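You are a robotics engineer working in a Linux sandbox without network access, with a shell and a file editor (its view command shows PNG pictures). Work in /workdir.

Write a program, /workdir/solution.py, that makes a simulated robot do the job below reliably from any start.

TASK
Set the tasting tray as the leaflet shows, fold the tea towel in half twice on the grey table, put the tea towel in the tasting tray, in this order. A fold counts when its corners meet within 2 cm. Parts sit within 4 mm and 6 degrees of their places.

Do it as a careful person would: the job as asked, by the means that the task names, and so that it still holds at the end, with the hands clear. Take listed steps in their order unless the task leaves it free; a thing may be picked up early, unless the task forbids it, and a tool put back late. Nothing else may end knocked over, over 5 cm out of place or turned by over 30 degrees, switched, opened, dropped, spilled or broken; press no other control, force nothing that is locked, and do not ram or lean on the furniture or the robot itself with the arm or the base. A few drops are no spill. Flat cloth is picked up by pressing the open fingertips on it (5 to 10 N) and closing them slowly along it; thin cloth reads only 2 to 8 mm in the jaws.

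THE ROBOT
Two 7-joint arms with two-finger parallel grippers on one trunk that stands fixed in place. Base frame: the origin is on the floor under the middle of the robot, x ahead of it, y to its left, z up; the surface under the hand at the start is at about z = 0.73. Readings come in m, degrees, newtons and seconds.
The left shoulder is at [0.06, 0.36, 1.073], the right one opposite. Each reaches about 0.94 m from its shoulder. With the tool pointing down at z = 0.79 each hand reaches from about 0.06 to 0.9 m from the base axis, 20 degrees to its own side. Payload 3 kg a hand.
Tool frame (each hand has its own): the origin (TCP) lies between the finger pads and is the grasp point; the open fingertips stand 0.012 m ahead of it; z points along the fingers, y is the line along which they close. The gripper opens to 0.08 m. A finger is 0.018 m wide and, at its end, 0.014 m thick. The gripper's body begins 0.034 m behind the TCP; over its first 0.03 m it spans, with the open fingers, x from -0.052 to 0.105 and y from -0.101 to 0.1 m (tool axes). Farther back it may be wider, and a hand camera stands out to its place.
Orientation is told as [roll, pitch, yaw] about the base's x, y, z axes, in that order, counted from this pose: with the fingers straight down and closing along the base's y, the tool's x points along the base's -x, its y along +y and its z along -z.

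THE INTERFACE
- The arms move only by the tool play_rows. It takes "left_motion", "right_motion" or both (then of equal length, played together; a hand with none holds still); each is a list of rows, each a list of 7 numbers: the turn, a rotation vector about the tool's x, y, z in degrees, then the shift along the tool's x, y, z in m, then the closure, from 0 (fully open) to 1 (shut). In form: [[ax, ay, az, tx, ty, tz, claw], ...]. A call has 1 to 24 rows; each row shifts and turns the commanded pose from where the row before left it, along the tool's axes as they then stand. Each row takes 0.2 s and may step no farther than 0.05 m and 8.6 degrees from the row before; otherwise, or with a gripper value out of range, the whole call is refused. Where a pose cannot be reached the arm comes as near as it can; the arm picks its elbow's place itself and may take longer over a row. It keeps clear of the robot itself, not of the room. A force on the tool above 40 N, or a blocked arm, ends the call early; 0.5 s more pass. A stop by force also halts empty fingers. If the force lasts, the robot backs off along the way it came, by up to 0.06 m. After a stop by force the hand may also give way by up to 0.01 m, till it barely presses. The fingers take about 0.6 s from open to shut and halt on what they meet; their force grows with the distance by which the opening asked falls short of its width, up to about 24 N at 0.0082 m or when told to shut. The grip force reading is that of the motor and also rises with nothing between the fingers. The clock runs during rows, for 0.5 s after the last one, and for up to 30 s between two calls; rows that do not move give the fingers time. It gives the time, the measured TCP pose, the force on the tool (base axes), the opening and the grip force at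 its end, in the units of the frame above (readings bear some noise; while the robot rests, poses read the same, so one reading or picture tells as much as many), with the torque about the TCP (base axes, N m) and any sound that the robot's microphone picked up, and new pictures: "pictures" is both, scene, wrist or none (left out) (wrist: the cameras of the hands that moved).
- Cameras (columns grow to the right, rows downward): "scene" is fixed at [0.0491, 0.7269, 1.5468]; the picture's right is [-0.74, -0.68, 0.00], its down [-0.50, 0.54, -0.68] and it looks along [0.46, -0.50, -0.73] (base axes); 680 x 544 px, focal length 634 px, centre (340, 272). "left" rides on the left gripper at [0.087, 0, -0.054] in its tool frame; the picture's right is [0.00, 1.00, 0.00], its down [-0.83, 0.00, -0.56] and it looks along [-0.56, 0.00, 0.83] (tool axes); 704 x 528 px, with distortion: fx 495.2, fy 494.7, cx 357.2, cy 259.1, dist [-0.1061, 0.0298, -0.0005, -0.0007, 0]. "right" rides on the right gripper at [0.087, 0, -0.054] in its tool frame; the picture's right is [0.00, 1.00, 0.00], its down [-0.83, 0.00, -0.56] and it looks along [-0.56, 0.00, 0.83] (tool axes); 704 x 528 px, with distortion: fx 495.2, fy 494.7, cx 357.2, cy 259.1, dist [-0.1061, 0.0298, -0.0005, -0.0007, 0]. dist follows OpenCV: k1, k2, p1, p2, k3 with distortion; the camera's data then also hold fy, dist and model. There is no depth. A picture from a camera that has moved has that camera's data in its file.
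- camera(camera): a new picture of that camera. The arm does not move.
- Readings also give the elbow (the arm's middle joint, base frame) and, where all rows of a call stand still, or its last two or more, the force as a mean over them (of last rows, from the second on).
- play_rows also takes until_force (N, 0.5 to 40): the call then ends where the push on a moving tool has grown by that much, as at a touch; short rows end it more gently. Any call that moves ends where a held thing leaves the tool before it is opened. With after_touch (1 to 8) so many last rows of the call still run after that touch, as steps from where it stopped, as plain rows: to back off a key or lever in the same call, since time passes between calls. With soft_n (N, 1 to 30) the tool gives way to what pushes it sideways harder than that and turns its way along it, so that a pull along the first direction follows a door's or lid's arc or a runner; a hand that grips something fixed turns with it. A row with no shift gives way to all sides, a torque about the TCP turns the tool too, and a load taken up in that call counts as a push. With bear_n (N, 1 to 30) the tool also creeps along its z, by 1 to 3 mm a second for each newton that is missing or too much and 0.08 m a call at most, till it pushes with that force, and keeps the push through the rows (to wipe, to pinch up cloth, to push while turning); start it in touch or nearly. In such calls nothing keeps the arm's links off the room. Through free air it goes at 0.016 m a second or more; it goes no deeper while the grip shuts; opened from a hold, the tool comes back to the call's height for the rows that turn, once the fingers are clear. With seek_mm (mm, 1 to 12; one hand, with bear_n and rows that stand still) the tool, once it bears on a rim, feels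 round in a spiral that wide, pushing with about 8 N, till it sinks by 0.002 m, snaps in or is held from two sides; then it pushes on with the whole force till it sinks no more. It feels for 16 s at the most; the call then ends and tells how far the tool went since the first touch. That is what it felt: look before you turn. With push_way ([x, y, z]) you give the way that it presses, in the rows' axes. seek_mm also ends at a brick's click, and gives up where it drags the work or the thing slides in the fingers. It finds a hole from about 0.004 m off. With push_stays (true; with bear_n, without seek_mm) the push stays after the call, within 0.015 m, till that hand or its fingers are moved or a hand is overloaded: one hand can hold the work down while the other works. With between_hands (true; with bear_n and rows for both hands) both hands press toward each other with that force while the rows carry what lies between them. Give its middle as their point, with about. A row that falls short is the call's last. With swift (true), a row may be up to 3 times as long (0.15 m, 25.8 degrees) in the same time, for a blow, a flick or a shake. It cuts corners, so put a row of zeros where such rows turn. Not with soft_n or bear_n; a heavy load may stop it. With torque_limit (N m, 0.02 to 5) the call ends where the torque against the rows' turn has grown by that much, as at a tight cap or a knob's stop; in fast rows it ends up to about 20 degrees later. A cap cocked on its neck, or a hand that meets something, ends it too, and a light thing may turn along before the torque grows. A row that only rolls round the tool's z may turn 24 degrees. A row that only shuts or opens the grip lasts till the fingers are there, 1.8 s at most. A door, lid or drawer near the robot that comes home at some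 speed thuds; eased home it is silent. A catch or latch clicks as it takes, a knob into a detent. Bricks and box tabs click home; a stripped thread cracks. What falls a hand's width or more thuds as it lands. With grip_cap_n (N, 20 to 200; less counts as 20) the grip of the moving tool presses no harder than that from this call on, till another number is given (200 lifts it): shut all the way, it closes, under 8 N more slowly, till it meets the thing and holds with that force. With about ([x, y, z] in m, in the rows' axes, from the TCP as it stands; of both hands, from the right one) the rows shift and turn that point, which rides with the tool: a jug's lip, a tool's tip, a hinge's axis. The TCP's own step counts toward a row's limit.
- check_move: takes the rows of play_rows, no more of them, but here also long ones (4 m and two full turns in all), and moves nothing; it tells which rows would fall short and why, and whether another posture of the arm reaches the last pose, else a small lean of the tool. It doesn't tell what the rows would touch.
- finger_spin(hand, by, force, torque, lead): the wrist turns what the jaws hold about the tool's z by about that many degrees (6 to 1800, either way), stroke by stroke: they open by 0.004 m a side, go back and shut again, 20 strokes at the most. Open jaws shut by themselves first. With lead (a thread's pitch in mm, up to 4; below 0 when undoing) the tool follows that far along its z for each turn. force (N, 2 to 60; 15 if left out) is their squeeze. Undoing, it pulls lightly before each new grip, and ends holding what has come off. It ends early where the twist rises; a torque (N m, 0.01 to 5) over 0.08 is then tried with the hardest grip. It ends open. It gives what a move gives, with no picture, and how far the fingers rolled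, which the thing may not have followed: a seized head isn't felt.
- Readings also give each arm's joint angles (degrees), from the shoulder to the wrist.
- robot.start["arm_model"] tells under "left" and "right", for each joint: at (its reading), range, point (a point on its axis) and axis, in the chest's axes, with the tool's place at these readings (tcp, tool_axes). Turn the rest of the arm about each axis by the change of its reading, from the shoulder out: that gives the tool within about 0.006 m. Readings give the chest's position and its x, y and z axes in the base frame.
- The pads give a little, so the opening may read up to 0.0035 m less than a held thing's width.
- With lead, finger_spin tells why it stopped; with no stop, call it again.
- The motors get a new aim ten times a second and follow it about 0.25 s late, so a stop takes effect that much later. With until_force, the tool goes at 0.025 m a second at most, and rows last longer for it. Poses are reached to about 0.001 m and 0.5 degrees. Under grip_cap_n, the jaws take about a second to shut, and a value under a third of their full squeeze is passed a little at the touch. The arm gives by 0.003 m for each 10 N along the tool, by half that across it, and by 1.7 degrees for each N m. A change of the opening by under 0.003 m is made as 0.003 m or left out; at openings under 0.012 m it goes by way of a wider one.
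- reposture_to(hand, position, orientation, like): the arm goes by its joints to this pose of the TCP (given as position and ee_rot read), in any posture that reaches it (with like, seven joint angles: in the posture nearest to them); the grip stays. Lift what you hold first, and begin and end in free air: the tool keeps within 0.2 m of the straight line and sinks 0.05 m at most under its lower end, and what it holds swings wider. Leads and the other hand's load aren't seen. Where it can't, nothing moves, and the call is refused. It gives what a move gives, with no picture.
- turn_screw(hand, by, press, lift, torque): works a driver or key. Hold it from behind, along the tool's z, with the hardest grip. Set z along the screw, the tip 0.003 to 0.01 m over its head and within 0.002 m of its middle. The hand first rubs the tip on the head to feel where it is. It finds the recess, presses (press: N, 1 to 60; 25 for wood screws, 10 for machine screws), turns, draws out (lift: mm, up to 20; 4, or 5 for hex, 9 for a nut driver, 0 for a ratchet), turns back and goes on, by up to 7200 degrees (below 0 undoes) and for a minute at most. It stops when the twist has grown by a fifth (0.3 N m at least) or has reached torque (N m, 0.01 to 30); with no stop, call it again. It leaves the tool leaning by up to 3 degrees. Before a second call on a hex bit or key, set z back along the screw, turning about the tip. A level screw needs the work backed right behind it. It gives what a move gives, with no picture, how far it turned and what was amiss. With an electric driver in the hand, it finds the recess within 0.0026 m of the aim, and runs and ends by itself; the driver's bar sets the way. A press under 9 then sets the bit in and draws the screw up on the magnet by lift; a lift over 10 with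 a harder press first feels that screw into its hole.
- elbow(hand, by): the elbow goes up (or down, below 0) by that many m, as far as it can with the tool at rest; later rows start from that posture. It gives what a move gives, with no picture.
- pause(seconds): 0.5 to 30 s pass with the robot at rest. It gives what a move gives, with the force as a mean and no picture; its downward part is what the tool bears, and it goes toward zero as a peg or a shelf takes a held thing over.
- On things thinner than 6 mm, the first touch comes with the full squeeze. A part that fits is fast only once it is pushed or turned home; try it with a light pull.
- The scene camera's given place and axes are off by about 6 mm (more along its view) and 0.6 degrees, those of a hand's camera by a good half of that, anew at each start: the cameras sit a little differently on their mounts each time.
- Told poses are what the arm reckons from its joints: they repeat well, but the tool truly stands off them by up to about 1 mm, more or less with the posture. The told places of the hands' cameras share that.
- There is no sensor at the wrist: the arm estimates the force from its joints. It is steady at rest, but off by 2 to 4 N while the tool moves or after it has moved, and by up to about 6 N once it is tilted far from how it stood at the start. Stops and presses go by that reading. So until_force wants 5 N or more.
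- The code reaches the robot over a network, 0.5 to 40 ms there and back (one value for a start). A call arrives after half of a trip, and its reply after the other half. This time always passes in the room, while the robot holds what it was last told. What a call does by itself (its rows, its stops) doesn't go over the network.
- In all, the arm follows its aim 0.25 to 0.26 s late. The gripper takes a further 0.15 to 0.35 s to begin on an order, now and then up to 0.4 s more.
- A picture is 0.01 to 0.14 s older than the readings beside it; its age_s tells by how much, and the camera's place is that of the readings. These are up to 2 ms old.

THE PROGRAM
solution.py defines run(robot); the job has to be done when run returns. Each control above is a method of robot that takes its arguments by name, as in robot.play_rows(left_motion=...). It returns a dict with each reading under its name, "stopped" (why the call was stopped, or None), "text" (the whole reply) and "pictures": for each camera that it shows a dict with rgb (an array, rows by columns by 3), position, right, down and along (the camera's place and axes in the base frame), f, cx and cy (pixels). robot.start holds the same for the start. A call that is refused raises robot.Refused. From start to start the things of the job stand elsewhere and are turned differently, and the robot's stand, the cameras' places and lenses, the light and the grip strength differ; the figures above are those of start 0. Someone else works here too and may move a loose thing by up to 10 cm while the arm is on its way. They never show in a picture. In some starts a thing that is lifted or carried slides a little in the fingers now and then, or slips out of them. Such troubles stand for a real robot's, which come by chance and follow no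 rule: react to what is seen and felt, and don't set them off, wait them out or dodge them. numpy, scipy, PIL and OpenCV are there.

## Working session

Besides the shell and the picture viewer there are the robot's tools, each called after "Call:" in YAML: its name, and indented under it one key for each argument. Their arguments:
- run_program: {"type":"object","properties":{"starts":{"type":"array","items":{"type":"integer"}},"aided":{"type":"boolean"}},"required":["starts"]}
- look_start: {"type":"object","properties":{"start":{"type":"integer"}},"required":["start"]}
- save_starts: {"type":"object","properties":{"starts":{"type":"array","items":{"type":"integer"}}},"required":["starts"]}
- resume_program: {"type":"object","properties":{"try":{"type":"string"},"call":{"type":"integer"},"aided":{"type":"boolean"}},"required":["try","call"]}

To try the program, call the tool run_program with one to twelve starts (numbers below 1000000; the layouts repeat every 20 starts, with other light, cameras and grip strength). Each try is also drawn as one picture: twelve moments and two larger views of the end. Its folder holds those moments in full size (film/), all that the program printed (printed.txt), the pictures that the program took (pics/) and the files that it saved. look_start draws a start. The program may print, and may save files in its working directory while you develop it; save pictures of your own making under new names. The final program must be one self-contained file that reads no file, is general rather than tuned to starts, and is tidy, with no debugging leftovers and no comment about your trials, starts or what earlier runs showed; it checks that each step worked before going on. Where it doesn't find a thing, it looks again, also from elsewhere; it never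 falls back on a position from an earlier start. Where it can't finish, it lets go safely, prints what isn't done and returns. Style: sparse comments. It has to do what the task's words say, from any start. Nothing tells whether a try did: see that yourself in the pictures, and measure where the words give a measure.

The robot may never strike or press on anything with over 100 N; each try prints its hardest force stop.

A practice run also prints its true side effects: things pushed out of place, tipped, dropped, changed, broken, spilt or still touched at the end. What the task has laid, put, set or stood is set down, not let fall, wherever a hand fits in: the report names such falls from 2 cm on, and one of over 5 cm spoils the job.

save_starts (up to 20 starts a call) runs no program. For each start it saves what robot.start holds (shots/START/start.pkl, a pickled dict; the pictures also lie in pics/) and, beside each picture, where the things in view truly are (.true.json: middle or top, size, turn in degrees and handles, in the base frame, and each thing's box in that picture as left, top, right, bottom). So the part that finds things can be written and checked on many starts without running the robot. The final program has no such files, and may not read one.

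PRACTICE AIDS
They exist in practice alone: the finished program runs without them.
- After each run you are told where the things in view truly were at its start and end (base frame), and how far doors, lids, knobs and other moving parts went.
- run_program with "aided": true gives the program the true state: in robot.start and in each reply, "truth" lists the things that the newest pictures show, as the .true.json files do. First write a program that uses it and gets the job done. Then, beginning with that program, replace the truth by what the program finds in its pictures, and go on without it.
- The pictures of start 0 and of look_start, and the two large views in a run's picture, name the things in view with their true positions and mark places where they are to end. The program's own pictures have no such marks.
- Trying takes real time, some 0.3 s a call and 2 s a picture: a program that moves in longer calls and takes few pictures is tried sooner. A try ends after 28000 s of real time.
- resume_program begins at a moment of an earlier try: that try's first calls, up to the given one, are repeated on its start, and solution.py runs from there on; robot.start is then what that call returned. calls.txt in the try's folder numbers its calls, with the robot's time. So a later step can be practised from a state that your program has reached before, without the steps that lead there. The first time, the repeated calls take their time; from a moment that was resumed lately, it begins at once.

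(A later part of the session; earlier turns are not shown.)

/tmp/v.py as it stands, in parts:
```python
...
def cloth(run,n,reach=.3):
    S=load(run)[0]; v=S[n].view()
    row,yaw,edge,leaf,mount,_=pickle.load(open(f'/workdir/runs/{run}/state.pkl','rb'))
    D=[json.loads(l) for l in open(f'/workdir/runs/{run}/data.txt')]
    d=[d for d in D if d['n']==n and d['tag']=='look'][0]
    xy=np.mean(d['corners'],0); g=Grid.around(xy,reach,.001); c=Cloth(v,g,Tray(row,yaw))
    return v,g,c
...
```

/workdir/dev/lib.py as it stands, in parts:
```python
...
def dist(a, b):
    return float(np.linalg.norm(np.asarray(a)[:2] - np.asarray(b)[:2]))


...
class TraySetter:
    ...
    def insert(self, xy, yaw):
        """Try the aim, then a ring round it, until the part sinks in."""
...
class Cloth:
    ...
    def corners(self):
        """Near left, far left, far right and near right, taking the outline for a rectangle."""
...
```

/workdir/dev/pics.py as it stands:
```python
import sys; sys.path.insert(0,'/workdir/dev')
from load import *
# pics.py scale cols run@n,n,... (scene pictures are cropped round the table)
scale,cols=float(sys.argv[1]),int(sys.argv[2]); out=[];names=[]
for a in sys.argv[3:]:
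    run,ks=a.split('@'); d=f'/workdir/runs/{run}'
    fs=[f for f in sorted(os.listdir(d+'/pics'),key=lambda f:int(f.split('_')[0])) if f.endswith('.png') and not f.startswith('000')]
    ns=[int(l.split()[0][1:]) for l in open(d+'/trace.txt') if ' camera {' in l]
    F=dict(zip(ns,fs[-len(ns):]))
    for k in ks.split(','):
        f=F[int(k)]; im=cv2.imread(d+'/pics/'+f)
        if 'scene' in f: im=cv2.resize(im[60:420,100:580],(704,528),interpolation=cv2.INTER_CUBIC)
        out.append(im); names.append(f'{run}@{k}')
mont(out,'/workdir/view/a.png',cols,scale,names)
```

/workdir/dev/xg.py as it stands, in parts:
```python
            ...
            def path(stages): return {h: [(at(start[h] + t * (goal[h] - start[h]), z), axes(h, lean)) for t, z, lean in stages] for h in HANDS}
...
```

View /workdir/view/a.png

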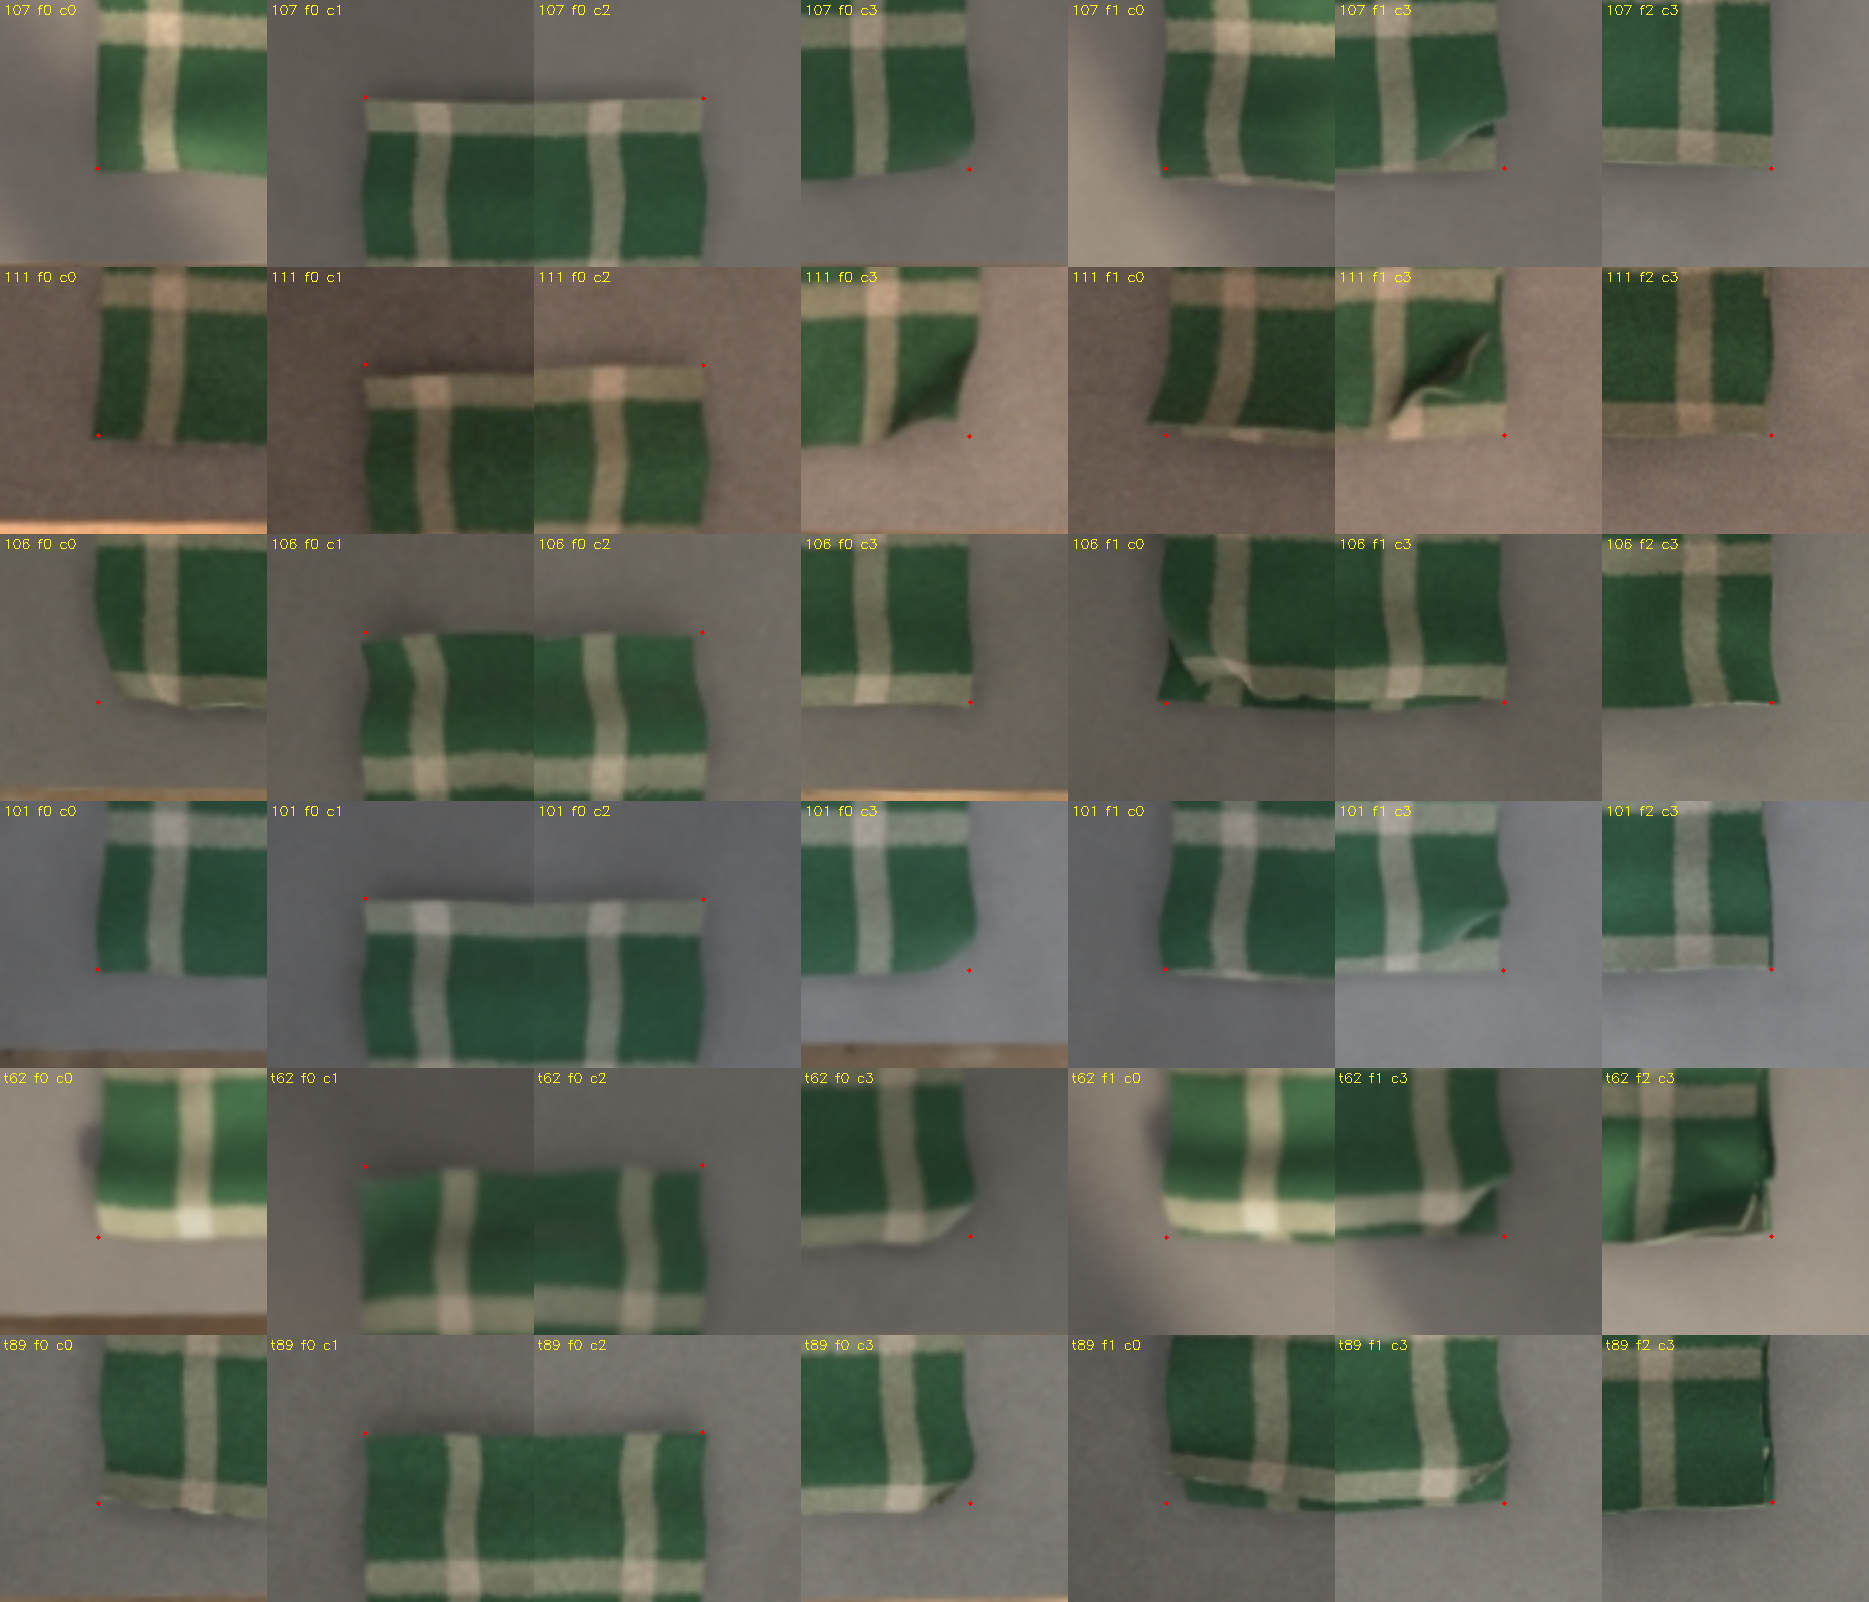

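```bash
cd /workdir; cat > /tmp/k.py <<'EOF'
import sys; sys.path.insert(0,'/tmp')
from v import *
from multiprocessing import Pool
import glob
def job(run):
    D=[json.loads(l) for l in open(f'/workdir/runs/{run}/data.txt')]
    out=[];prev=''
    for d in D:
        if d['tag']=='edge': prev+='S'
        if d['tag']=='hung' and not prev.endswith('S'): prev+='T'
        if d['tag']=='pulled': prev+='p'
        if d['tag']=='held': out.append('  FOLD')
        if d['tag']=='look' and d['folds']==0 and d['area']>.105:
            v,g,c=cloth(run,d['n']); k=c.corners()
            gap=[np.linalg.norm(c.outline-p,axis=1).min()*1e3 for p in k]
            s=''
            if d['T']:
                T=np.array(d['T']); ix=[int(np.argmin([dist(t,q) for t in T])) for q in k]
                s=' '.join('%d:%2d/%2d'%(i,T[i,2]*1e3-730,dist(T[i],q)*1e3) for i,q in zip(ix,k))
            out.append('  %-3s %s  gap %s rag %d'%(prev,s,' '.join('%4.1f'%x for x in gap),d['rag']*1e3))
        if d['tag']=='look': prev=''
    return run+'\n'+'\n'.join(out)
with Pool(8) as p:
    for s in p.map(job,[r.split('/')[-1] for a in sys.argv[1:] for r in sorted(glob.glob(f'/workdir/runs/{a}'))]): print(s)
EOF
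nproc; timeout 200 python3 /tmp/k.py '169_start6[0279]' '169_start7*' '169_start89'
```

```text
2
169_start60
  S   1: 1/ 1 0:28/34 3: 1/ 5 2: 1/ 3  gap  3.2  1.5  5.1  4.3 rag 10
  T   0: 3/ 4 1:15/10 2:12/ 4 3: 2/ 3  gap  1.9  4.5  0.3  2.1 rag 7
  S   0: 4/ 4 1:12/ 6 2: 3/ 5 3: 1/ 2  gap  1.4  3.9  6.2  3.1 rag 18
  T   1: 1/ 2 0: 9/12 3:12/ 4 2: 1/ 2  gap  2.8  3.2  1.0  3.2 rag 12
  S   1: 1/ 1 0: 1/13 3: 6/ 5 2: 1/ 3  gap  2.8  2.8  6.0  3.8 rag 23
      1: 1/ 2 0: 1/14 3: 5/ 5 2: 1/ 1  gap  2.6  1.7  5.2  2.9 rag 28
  T   0: 9/ 1 1:15/ 9 2:11/ 3 3: 1/ 1  gap  1.4  3.1  0.2  1.8 rag 7
  S   0: 8/ 2 1:12/ 6 2: 1/ 2 3: 1/ 1  gap  2.4  3.9  4.6  2.4 rag 6
  FOLD
169_start62
  S   0: 1/ 2 1: 6/23 2: 4/12 3: 1/ 2  gap  0.7 17.7 14.0  4.9 rag 22
  T   1: 1/ 3 0:13/ 7 3:15/11 2: 1/ 3  gap  2.1  1.1  3.2  1.3 rag 10
  S   1: 1/ 2 0: 6/ 7 3: 8/17 2: 1/ 3  gap  2.1  3.9 12.4  1.4 rag 12
  T   0: 1/ 5 1:15/18 2: 8/ 4 3: 1/ 9  gap  3.8  9.3  0.8  9.2 rag 9
  S   0: 1/ 4 1:16/32 2: 2/ 1 3: 1/ 8  gap  4.0 15.7  2.2  8.5 rag 14
  T   1: 1/ 7 0:13/ 6 3:15/12 2: 1/ 2  gap  5.1  0.9  4.8  2.4 rag 8
  S   1: 1/ 7 0: 5/ 6 3: 9/17 2: 1/ 1  gap  3.5  4.0 12.7  2.8 rag 12
  T   0: 1/ 4 1:16/25 2: 8/ 5 3: 1/ 5  gap  3.0 12.8  1.5  6.3 rag 13
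  S   0: 1/ 4 1:19/18 2: 4/ 3 3: 1/ 4  gap  3.0  3.0  2.2  6.5 rag 6
  p   0: 1/ 3 1:17/11 2: 4/ 2 3: 1/ 4  gap  2.9  2.1  3.0  5.7 rag 7
  FOLD
169_start67
  S   1: 1/ 3 0: 4/14 3: 2/ 1 2: 1/ 3  gap  3.6 12.6  4.3  0.4 rag 13
  T   0: 6/ 5 1: 5/13 2:21/20 3: 1/ 1  gap  2.4  0.3  0.8  2.4 rag 21
  T   1: 1/ 4 0: 3/13 3:13/ 2 2: 1/ 2  gap  2.8  3.7  1.1  2.0 rag 9
  S   1: 1/ 5 0: 1/ 7 3: 7/ 3 2: 1/ 2  gap  2.5  6.0  4.1  2.2 rag 8
  FOLD
169_start69
  S   2: 3/ 1 3: 1/ 3 0: 1/47 1:13/ 8  gap  0.4  2.8  4.6  6.6 rag 48
  T   3: 4/ 0 2: 9/ 4 1: 1/ 9 0: 8/ 1  gap  1.8  1.7  7.1  1.9 rag 8
  S   3: 4/ 0 2: 2/ 3 1: 1/ 3 0: 9/ 0  gap  0.8  2.5  5.2  2.3 rag 15
  T   2: 3/ 2 3:14/ 6 0: 2/ 2 1: 8/ 4  gap  1.7  2.4  4.4  0.9 rag 5
  S   2: 3/ 1 3: 9/ 5 0: 1/ 2 1: 8/ 4  gap  1.3  2.6  3.5  1.5 rag 7
      2: 3/ 1 3: 8/ 6 0: 1/ 2 1: 8/ 4  gap  1.8  2.2  3.9  1.2 rag 4
  p   2: 3/ 2 3: 8/ 6 0: 1/ 5 1: 7/ 3  gap  0.5  2.2  3.0  1.4 rag 3
  FOLD
169_start71
  S   3: 1/ 3 2:19/20 1: 1/ 7 0: 1/ 3  gap  1.9  6.6  8.0  1.3 rag 21
  T   2: 4/ 0 3:13/ 5 0: 3/ 5 1: 3/ 0  gap  3.4  2.0  1.0  2.3 rag 8
  S   2: 1/ 1 3: 5/ 4 0: 1/ 6 1: 3/ 1  gap  3.5  2.4  7.4  1.9 rag 22
  T   3: 2/ 2 2:23/18 1:13/17 0: 4/ 0  gap  2.8  2.3  2.5  2.2 rag 32
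  T   2: 4/ 4 3:17/ 6 0: 8/ 2 1: 1/ 0  gap  2.4  1.0  0.3  2.0 rag 7
  S   2: 4/ 4 3: 7/ 3 0: 1/ 3 1: 1/ 1  gap  3.3  2.0  4.1  2.5 rag 7
      2: 1/ 9 3: 7/ 5 0: 1/ 2 1: 1/ 4  gap  6.4  2.5  4.2  0.6 rag 7
  p   2: 4/ 3 3: 8/ 5 0: 1/ 4 1: 1/ 1  gap  2.7  2.3  3.9  0.4 rag 4
  p   2: 4/ 3 3: 8/ 5 0: 1/ 1 1: 1/ 4  gap  2.8  2.8  4.2  2.9 rag 5
  FOLD
169_start73
  S   2:10/ 3 3: 3/12 0: 1/ 6 1:14/ 7  gap  2.7  2.9  7.6  4.8 rag 22
  T   3:12/ 7 2:24/13 1: 1/ 6 0: 1/ 1  gap  0.5  0.5  8.5  2.7 rag 33
  T   2: 1/ 2 3: 8/11 0:12/ 4 1:10/ 5  gap  2.5  5.2  0.9  4.7 rag 13
  S   2: 1/ 1 3: 1/16 0: 3/ 4 1:12/ 4  gap  2.0  3.3  6.7  3.3 rag 23
  p   2: 2/ 0 3: 1/18 0: 3/ 4 1:11/ 3  gap  3.1  3.5  6.3  3.8 rag 22
  p   2: 2/ 1 3: 1/17 0: 2/ 4 1:11/ 4  gap  2.5  3.4  6.8  3.4 rag 21
  p   2: 2/ 2 3: 1/17 0: 2/ 4 1:11/ 4  gap  2.3  4.2  6.9  4.0 rag 21
  T   3:14/ 4 2: 3/ 9 1: 6/ 3 0: 1/ 1  gap  0.4  0.5  3.2  2.5 rag 9
  S   3:14/ 3 2: 1/ 9 1: 1/ 1 0: 1/ 0  gap  0.8  0.9  5.1  2.7 rag 23
  p   3:14/ 4 2: 1/10 1: 1/ 3 0: 1/ 0  gap  0.7  0.6  5.8  3.0 rag 7
  p   3: 7/ 3 2: 1/ 6 1: 1/ 3 0: 1/ 1  gap  2.3  1.6  5.5  2.6 rag 5
  FOLD
169_start76
  S   2: 1/ 2 3: 4/ 2 0: 1/18 1: 6/ 3  gap  1.5  4.3 11.9  2.8 rag 12
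  T   3: 1/ 1 2:14/29 1:19/19 0: 5/ 3  gap  3.1  1.1  0.5  2.6 rag 13
  S   3:-1/ 1 2: 3/ 3 1: 1/ 6 0: 5/ 3  gap  3.4  1.5  7.4  1.7 rag 7
  FOLD
169_start78
  S   3: 1/ 1 2:23/19 1: 1/ 9 0:12/ 3  gap  1.0  3.5  3.1  0.2 rag 23
  T   2: 4/ 1 3:13/ 3 0: 2/ 4 1: 6/ 1  gap  0.3  0.4  4.2  1.0 rag 6
  S   2: 4/ 1 3: 7/ 4 0: 1/ 2 1: 6/ 2  gap  0.7  3.0  4.7  1.1 rag 7
  FOLD
169_start89
  S   0:15/10 1: 3/ 6 2: 1/35 3:13/14  gap  4.0  3.8  0.6  8.7 rag 33
  T   1: 1/ 0 0: 1/14 3: 1/ 3 2:14/ 1  gap  2.3  2.8  3.8  2.2 rag 7
  S   1: 1/ 0 0: 1/12 3: 1/20 2:14/ 1  gap  2.9  5.4 13.9  0.8 rag 14
  p   1: 1/ 5 0: 1/ 8 3: 1/20 2:14/ 1  gap  4.6 10.7 14.3  1.5 rag 13
  T   0:11/ 4 1:12/ 4 2:14/ 3 3:10/15  gap  0.9  2.6  0.6  9.7 rag 9
  S   0:12/ 4 1: 8/ 2 2: 1/ 3 3: 9/13  gap  1.0  2.5  2.7  8.8 rag 9
  T   1: 1/ 2 0:23/27 3: 4/12 2: 1/ 3  gap  2.7  7.6  8.8  0.8 rag 27
  T   0:12/ 6 1:13/ 3 2:11/ 5 3:12/13  gap  2.8  0.3  0.8  4.0 rag 7
  S   0:11/ 6 1: 8/ 2 2: 5/ 3 3:12/12  gap  3.7  2.2  1.3  5.9 rag 7
  FOLD
  S   2: 4/ 2 3: 8/73 0: 7/ 4 1:16/ 4  gap  2.2 19.0  3.1  0.4 rag 27
  T   3: 1/10 2:16/ 4 1: 1/ 3 0: 1/ 3  gap  7.8  2.8  3.4  3.4 rag 14
  T   2: 2/ 1 3:12/15 0:17/ 9 1:13/ 4  gap  3.7  3.1  2.6  1.8 rag 7
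```

```bash
cd /workdir; grep -h "inspect caddy lid\|inspect cup lid" runs/1[67][90]_*/log.txt | sed 's/.*inspect//' | sort | cut -c1-70 | awk '{printf "%s |", $0} NR%2==0{print ""}' | head -40; grep -H " tipped" runs/*/log.txt | grep -i "caddy" | cut -c1-230 | head -20; python3 dev/pics.py .6 4 170_start108@177,179,181,183,203,251,253,191
```

```text
 caddy lid (array([ 0.9, -0.3,  1.2]), [0.9, 0.68]) 0 | caddy lid (array([ 0.9, -0.7,  2.6]), [0.94, 0.62]) 0 |
 caddy lid (array([ 1. , -0.2,  2.1]), [0.89, 0.66]) 0 | caddy lid (array([ 2. , -0.9,  1.1]), [0.78, 0.62]) None |
 caddy lid (array([-0.2,  0.5,  2.1]), [0.81, 0.8]) None | caddy lid (array([-0.2,  1.5,  0.1]), [0.83, 0.85]) None |
 caddy lid (array([-0.2, -0.9,  2. ]), [0.91, 0.76]) None | caddy lid (array([-0.3,  0.8,  1. ]), [0.91, 0.72]) 0 |
 caddy lid (array([-0.3,  1.2,  1.1]), [0.9, 0.7]) 0 | caddy lid (array([-0.3, -0.3,  1.9]), [0.87, 0.69]) None |
 caddy lid (array([-0.3, -1.6,  1.2]), [0.92, 0.73]) None | caddy lid (array([-0.4,  0.6,  3. ]), [0.77, 0.8]) None |
 caddy lid (array([-0.4, -0.9,  2. ]), [0.89, 0.76]) 0 | caddy lid (array([-0.5,  0.1,  0.1]), [0.87, 0.93]) 0 |
 caddy lid (array([-0.6, -1.4,  2.3]), [0.92, 0.76]) None | caddy lid (array([-0.7,  0.2,  1.8]), [0.81, 0.6]) 0 |
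 caddy lid (array([-0.7, -0.6,  0.9]), [0.89, 0.74]) None | caddy lid (array([-0.8, -1.1,  1.4]), [0.88, 0.74]) 0 |
 caddy lid (array([-1.2,  0.1,  1.6]), [0.93, 0.78]) None | caddy lid (array([0.9, 0.1, 2.1]), [0.9, 0.68]) 0 |
 cup lid (array([ 0.1,  0.1, -0.5]), [0.99, 1.0]) 0 | cup lid (array([ 0.4, -0.2, -0.4]), [0.98, 0.99]) 0 |
 cup lid (array([ 0.5,  0.1, -0.6]), [0.98, 0.98]) 0 | cup lid (array([ 0.5,  0.3, -1.2]), [0.97, 0.98]) 0 |
 cup lid (array([ 0.5, -0.3,  0. ]), [0.97, 0.99]) None | cup lid (array([ 0.6,  0.1, -0. ]), [1.0, 0.99]) None |
 cup lid (array([ 0.6,  1. , -1. ]), [0.68, 0.82]) 0 | cup lid (array([ 0.6, -0. , -0.8]), [0.97, 0.99]) 0 |
 cup lid (array([ 0.8,  0.1, -0.3]), [0.96, 0.94]) None | cup lid (array([ 0.9,  0.2, -1.4]), [0.99, 0.86]) 0 |
 cup lid (array([ 0.9, -0. , -1.1]), [0.97, 1.0]) None | cup lid (array([ 0.9, -0.1, -0.9]), [0.9, 0.87]) None |
 cup lid (array([ 1. ,  0.5, -0.2]), [0.9, 1.0]) 0 | cup lid (array([ 1.1,  0.3, -0.8]), [0.94, 0.9]) 0 |
 cup lid (array([-0.1,  0.2, -0.6]), [0.98, 0.96]) 0 | cup lid (array([-0.1,  0.4, -0.7]), [0.97, 0.96]) None |
 cup lid (array([-0.1, -0.5,  0.7]), [0.91, 0.98]) 0 | cup lid (array([-0.3,  0.2,  0.2]), [1.0, 0.99]) None |
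 cup lid (array([-0.6,  0.3,  0.3]), [0.99, 0.97]) None | cup lid (array([-0.9,  0.7,  1. ]), [0.98, 0.92]) None |
 cup lid (array([-1. ,  0.4, -1.1]), [1.0, 0.94]) None | cup lid (array([0.2, 0.4, 0.1]), [0.99, 1.0]) None |
 cup lid (array([0.7, 0.4, 0.1]), [0.99, 0.97]) None | cup lid (array([0.7, 1. , 0.9]), [0.98, 0.94]) 0 |
runs/148_start41/log.txt: 197  245 #92   tipped 0.79 [ 558. -150.  753.] 1 20 {'name': 'leaf caddy', 'centre': [0.559, -0.151, 0.753], 'size': [0.039, 0.039, 0.046], 'yaw': 103.0, 'tilt': 0, 'foot_top_z': [0.73, 0.776]}
runs/150_start17/log.txt: 157  255 #37   tipped 0.76 [ 750. -215.  749.] 88 101 {'name': 'leaf caddy', 'centre': [0.749, -0.216, 0.75], 'size': [0.039, 0.039, 0.046], 'yaw': 10.0, 'tilt': 90, 'foot_top_z': [0.725, 0.774]}
runs/152_start17/log.txt:  62  257 #37   tipped 0.76 [ 750. -216.  750.] 89 100 {'name': 'leaf caddy', 'centre': [0.749, -0.216, 0.75], 'size': [0.039, 0.039, 0.046], 'yaw': 10.0, 'tilt': 90, 'foot_top_z': [0.725, 0.774]}
runs/153_start50/log.txt: 498  456 #306   tipped 0.74 [444. -19. 753.] 1 -147 {'name': 'leaf caddy', 'centre': [0.443, -0.017, 0.753], 'size': [0.039, 0.039, 0.046], 'yaw': 43.0, 'tilt': 0, 'foot_top_z': [0.73, 0.776]}
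runs/153_start50/log.txt: 560  520 #345   tipped 0.76 [ 534. -103.  754.] 0 10 {'name': 'leaf caddy', 'centre': [0.535, -0.101, 0.753], 'size': [0.039, 0.039, 0.046], 'yaw': 15.0, 'tilt': 0, 'foot_top_z': [0.73, 0.776]}
runs/153_start54/log.txt: 266  250 #213   tipped 0.8 [ 684. -106.  754.] 0 -128 {'name': 'leaf caddy', 'centre': [0.684, -0.105, 0.753], 'size': [0.039, 0.039, 0.046], 'yaw': -3.0, 'tilt': 0, 'foot_top_z': [0.73, 0.776]}
runs/153_start56/log.txt: 231  206 #168   tipped 0.71 [ 513. -123.  752.] 1 -150 {'name': 'leaf caddy', 'centre': [0.512, -0.125, 0.753], 'size': [0.039, 0.039, 0.046], 'yaw': -123.0, 'tilt': 0, 'foot_top_z': [0.73, 0.776]}
runs/169_start61/log.txt: 308  244 #196   tipped 0.73 [ 537. -270.  751.] 91 -22 {'name': 'leaf caddy', 'centre': [0.536, -0.269, 0.75], 'size': [0.039, 0.039, 0.046], 'yaw': 68.0, 'tilt': 90, 'foot_top_z': [0.724, 0.775]}
runs/169_start61/log.txt: 383  313 #227   tipped 0.74 [ 537. -270.  751.] 91 -21 {'name': 'leaf caddy', 'centre': [0.536, -0.269, 0.75], 'size': [0.039, 0.039, 0.046], 'yaw': 68.0, 'tilt': 90, 'foot_top_z': [0.724, 0.775]}
runs/169_start61/log.txt: 452  379 #258   tipped 0.74 [ 537. -270.  751.] 92 -21 {'name': 'leaf caddy', 'centre': [0.536, -0.269, 0.75], 'size': [0.039, 0.039, 0.046], 'yaw': 68.0, 'tilt': 90, 'foot_top_z': [0.724, 0.775]}
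runs/169_start61/log.txt: 519  448 #289   tipped 0.72 [ 537. -270.  752.] 92 -21 {'name': 'leaf caddy', 'centre': [0.536, -0.269, 0.75], 'size': [0.039, 0.039, 0.046], 'yaw': 68.0, 'tilt': 90, 'foot_top_z': [0.724, 0.775]}
runs/169_start61/log.txt: 584  513 #320   tipped 0.73 [ 537. -269.  751.] 92 -21 {'name': 'leaf caddy', 'centre': [0.536, -0.269, 0.75], 'size': [0.039, 0.039, 0.046], 'yaw': 68.0, 'tilt': 90, 'foot_top_z': [0.724, 0.775]}
runs/169_start61/log.txt: 647  576 #351   tipped 0.74 [ 537. -269.  751.] 92 -21 {'name': 'leaf caddy', 'centre': [0.536, -0.269, 0.75], 'size': [0.039, 0.039, 0.046], 'yaw': 68.0, 'tilt': 90, 'foot_top_z': [0.724, 0.775]}
runs/169_start61/log.txt: 716  644 #382   tipped 0.73 [ 537. -269.  752.] 91 -21 {'name': 'leaf caddy', 'centre': [0.536, -0.269, 0.75], 'size': [0.039, 0.039, 0.046], 'yaw': 68.0, 'tilt': 90, 'foot_top_z': [0.724, 0.775]}
runs/169_start61/log.txt: 802  713 #413   tipped 0.75 [ 537. -270.  751.] 91 -21 {'name': 'leaf caddy', 'centre': [0.536, -0.269, 0.75], 'size': [0.039, 0.039, 0.046], 'yaw': 68.0, 'tilt': 90, 'foot_top_z': [0.724, 0.775]}
runs/169_start61/log.txt: 870  778 #444   tipped 0.73 [ 537. -269.  751.] 92 -22 {'name': 'leaf caddy', 'centre': [0.536, -0.269, 0.75], 'size': [0.039, 0.039, 0.046], 'yaw': 68.0, 'tilt': 90, 'foot_top_z': [0.724, 0.775]}
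runs/169_start61/log.txt: 959  864 #489   tipped 0.72 [ 537. -270.  751.] 91 -21 {'name': 'leaf caddy', 'centre': [0.536, -0.269, 0.75], 'size': [0.039, 0.039, 0.046], 'yaw': 68.0, 'tilt': 90, 'foot_top_z': [0.724, 0.775]}
runs/169_start61/log.txt:1025  929 #520   tipped 0.74 [ 536. -270.  751.] 91 -21 {'name': 'leaf caddy', 'centre': [0.536, -0.269, 0.75], 'size': [0.039, 0.039, 0.046], 'yaw': 68.0, 'tilt': 90, 'foot_top_z': [0.724, 0.775]}
runs/169_start61/log.txt:1105  997 #551   tipped 0.74 [ 536. -270.  751.] 91 -21 {'name': 'leaf caddy', 'centre': [0.536, -0.269, 0.75], 'size': [0.039, 0.039, 0.046], 'yaw': 68.0, 'tilt': 90, 'foot_top_z': [0.724, 0.775]}
runs/169_start61/log.txt:1173 1064 #582   tipped 0.74 [ 537. -270.  751.] 91 -21 {'name': 'leaf caddy', 'centre': [0.536, -0.269, 0.75], 'size': [0.039, 0.039, 0.046], 'yaw': 68.0, 'tilt': 90, 'foot_top_z': [0.724, 0.775]}Traceback (most recent call last):
  File "/workdir/dev/pics.py", line 11, in <module>
    f=F[int(k)]; im=cv2.imread(d+'/pics/'+f)
      ~^^^^^^^^
KeyError: 191
```

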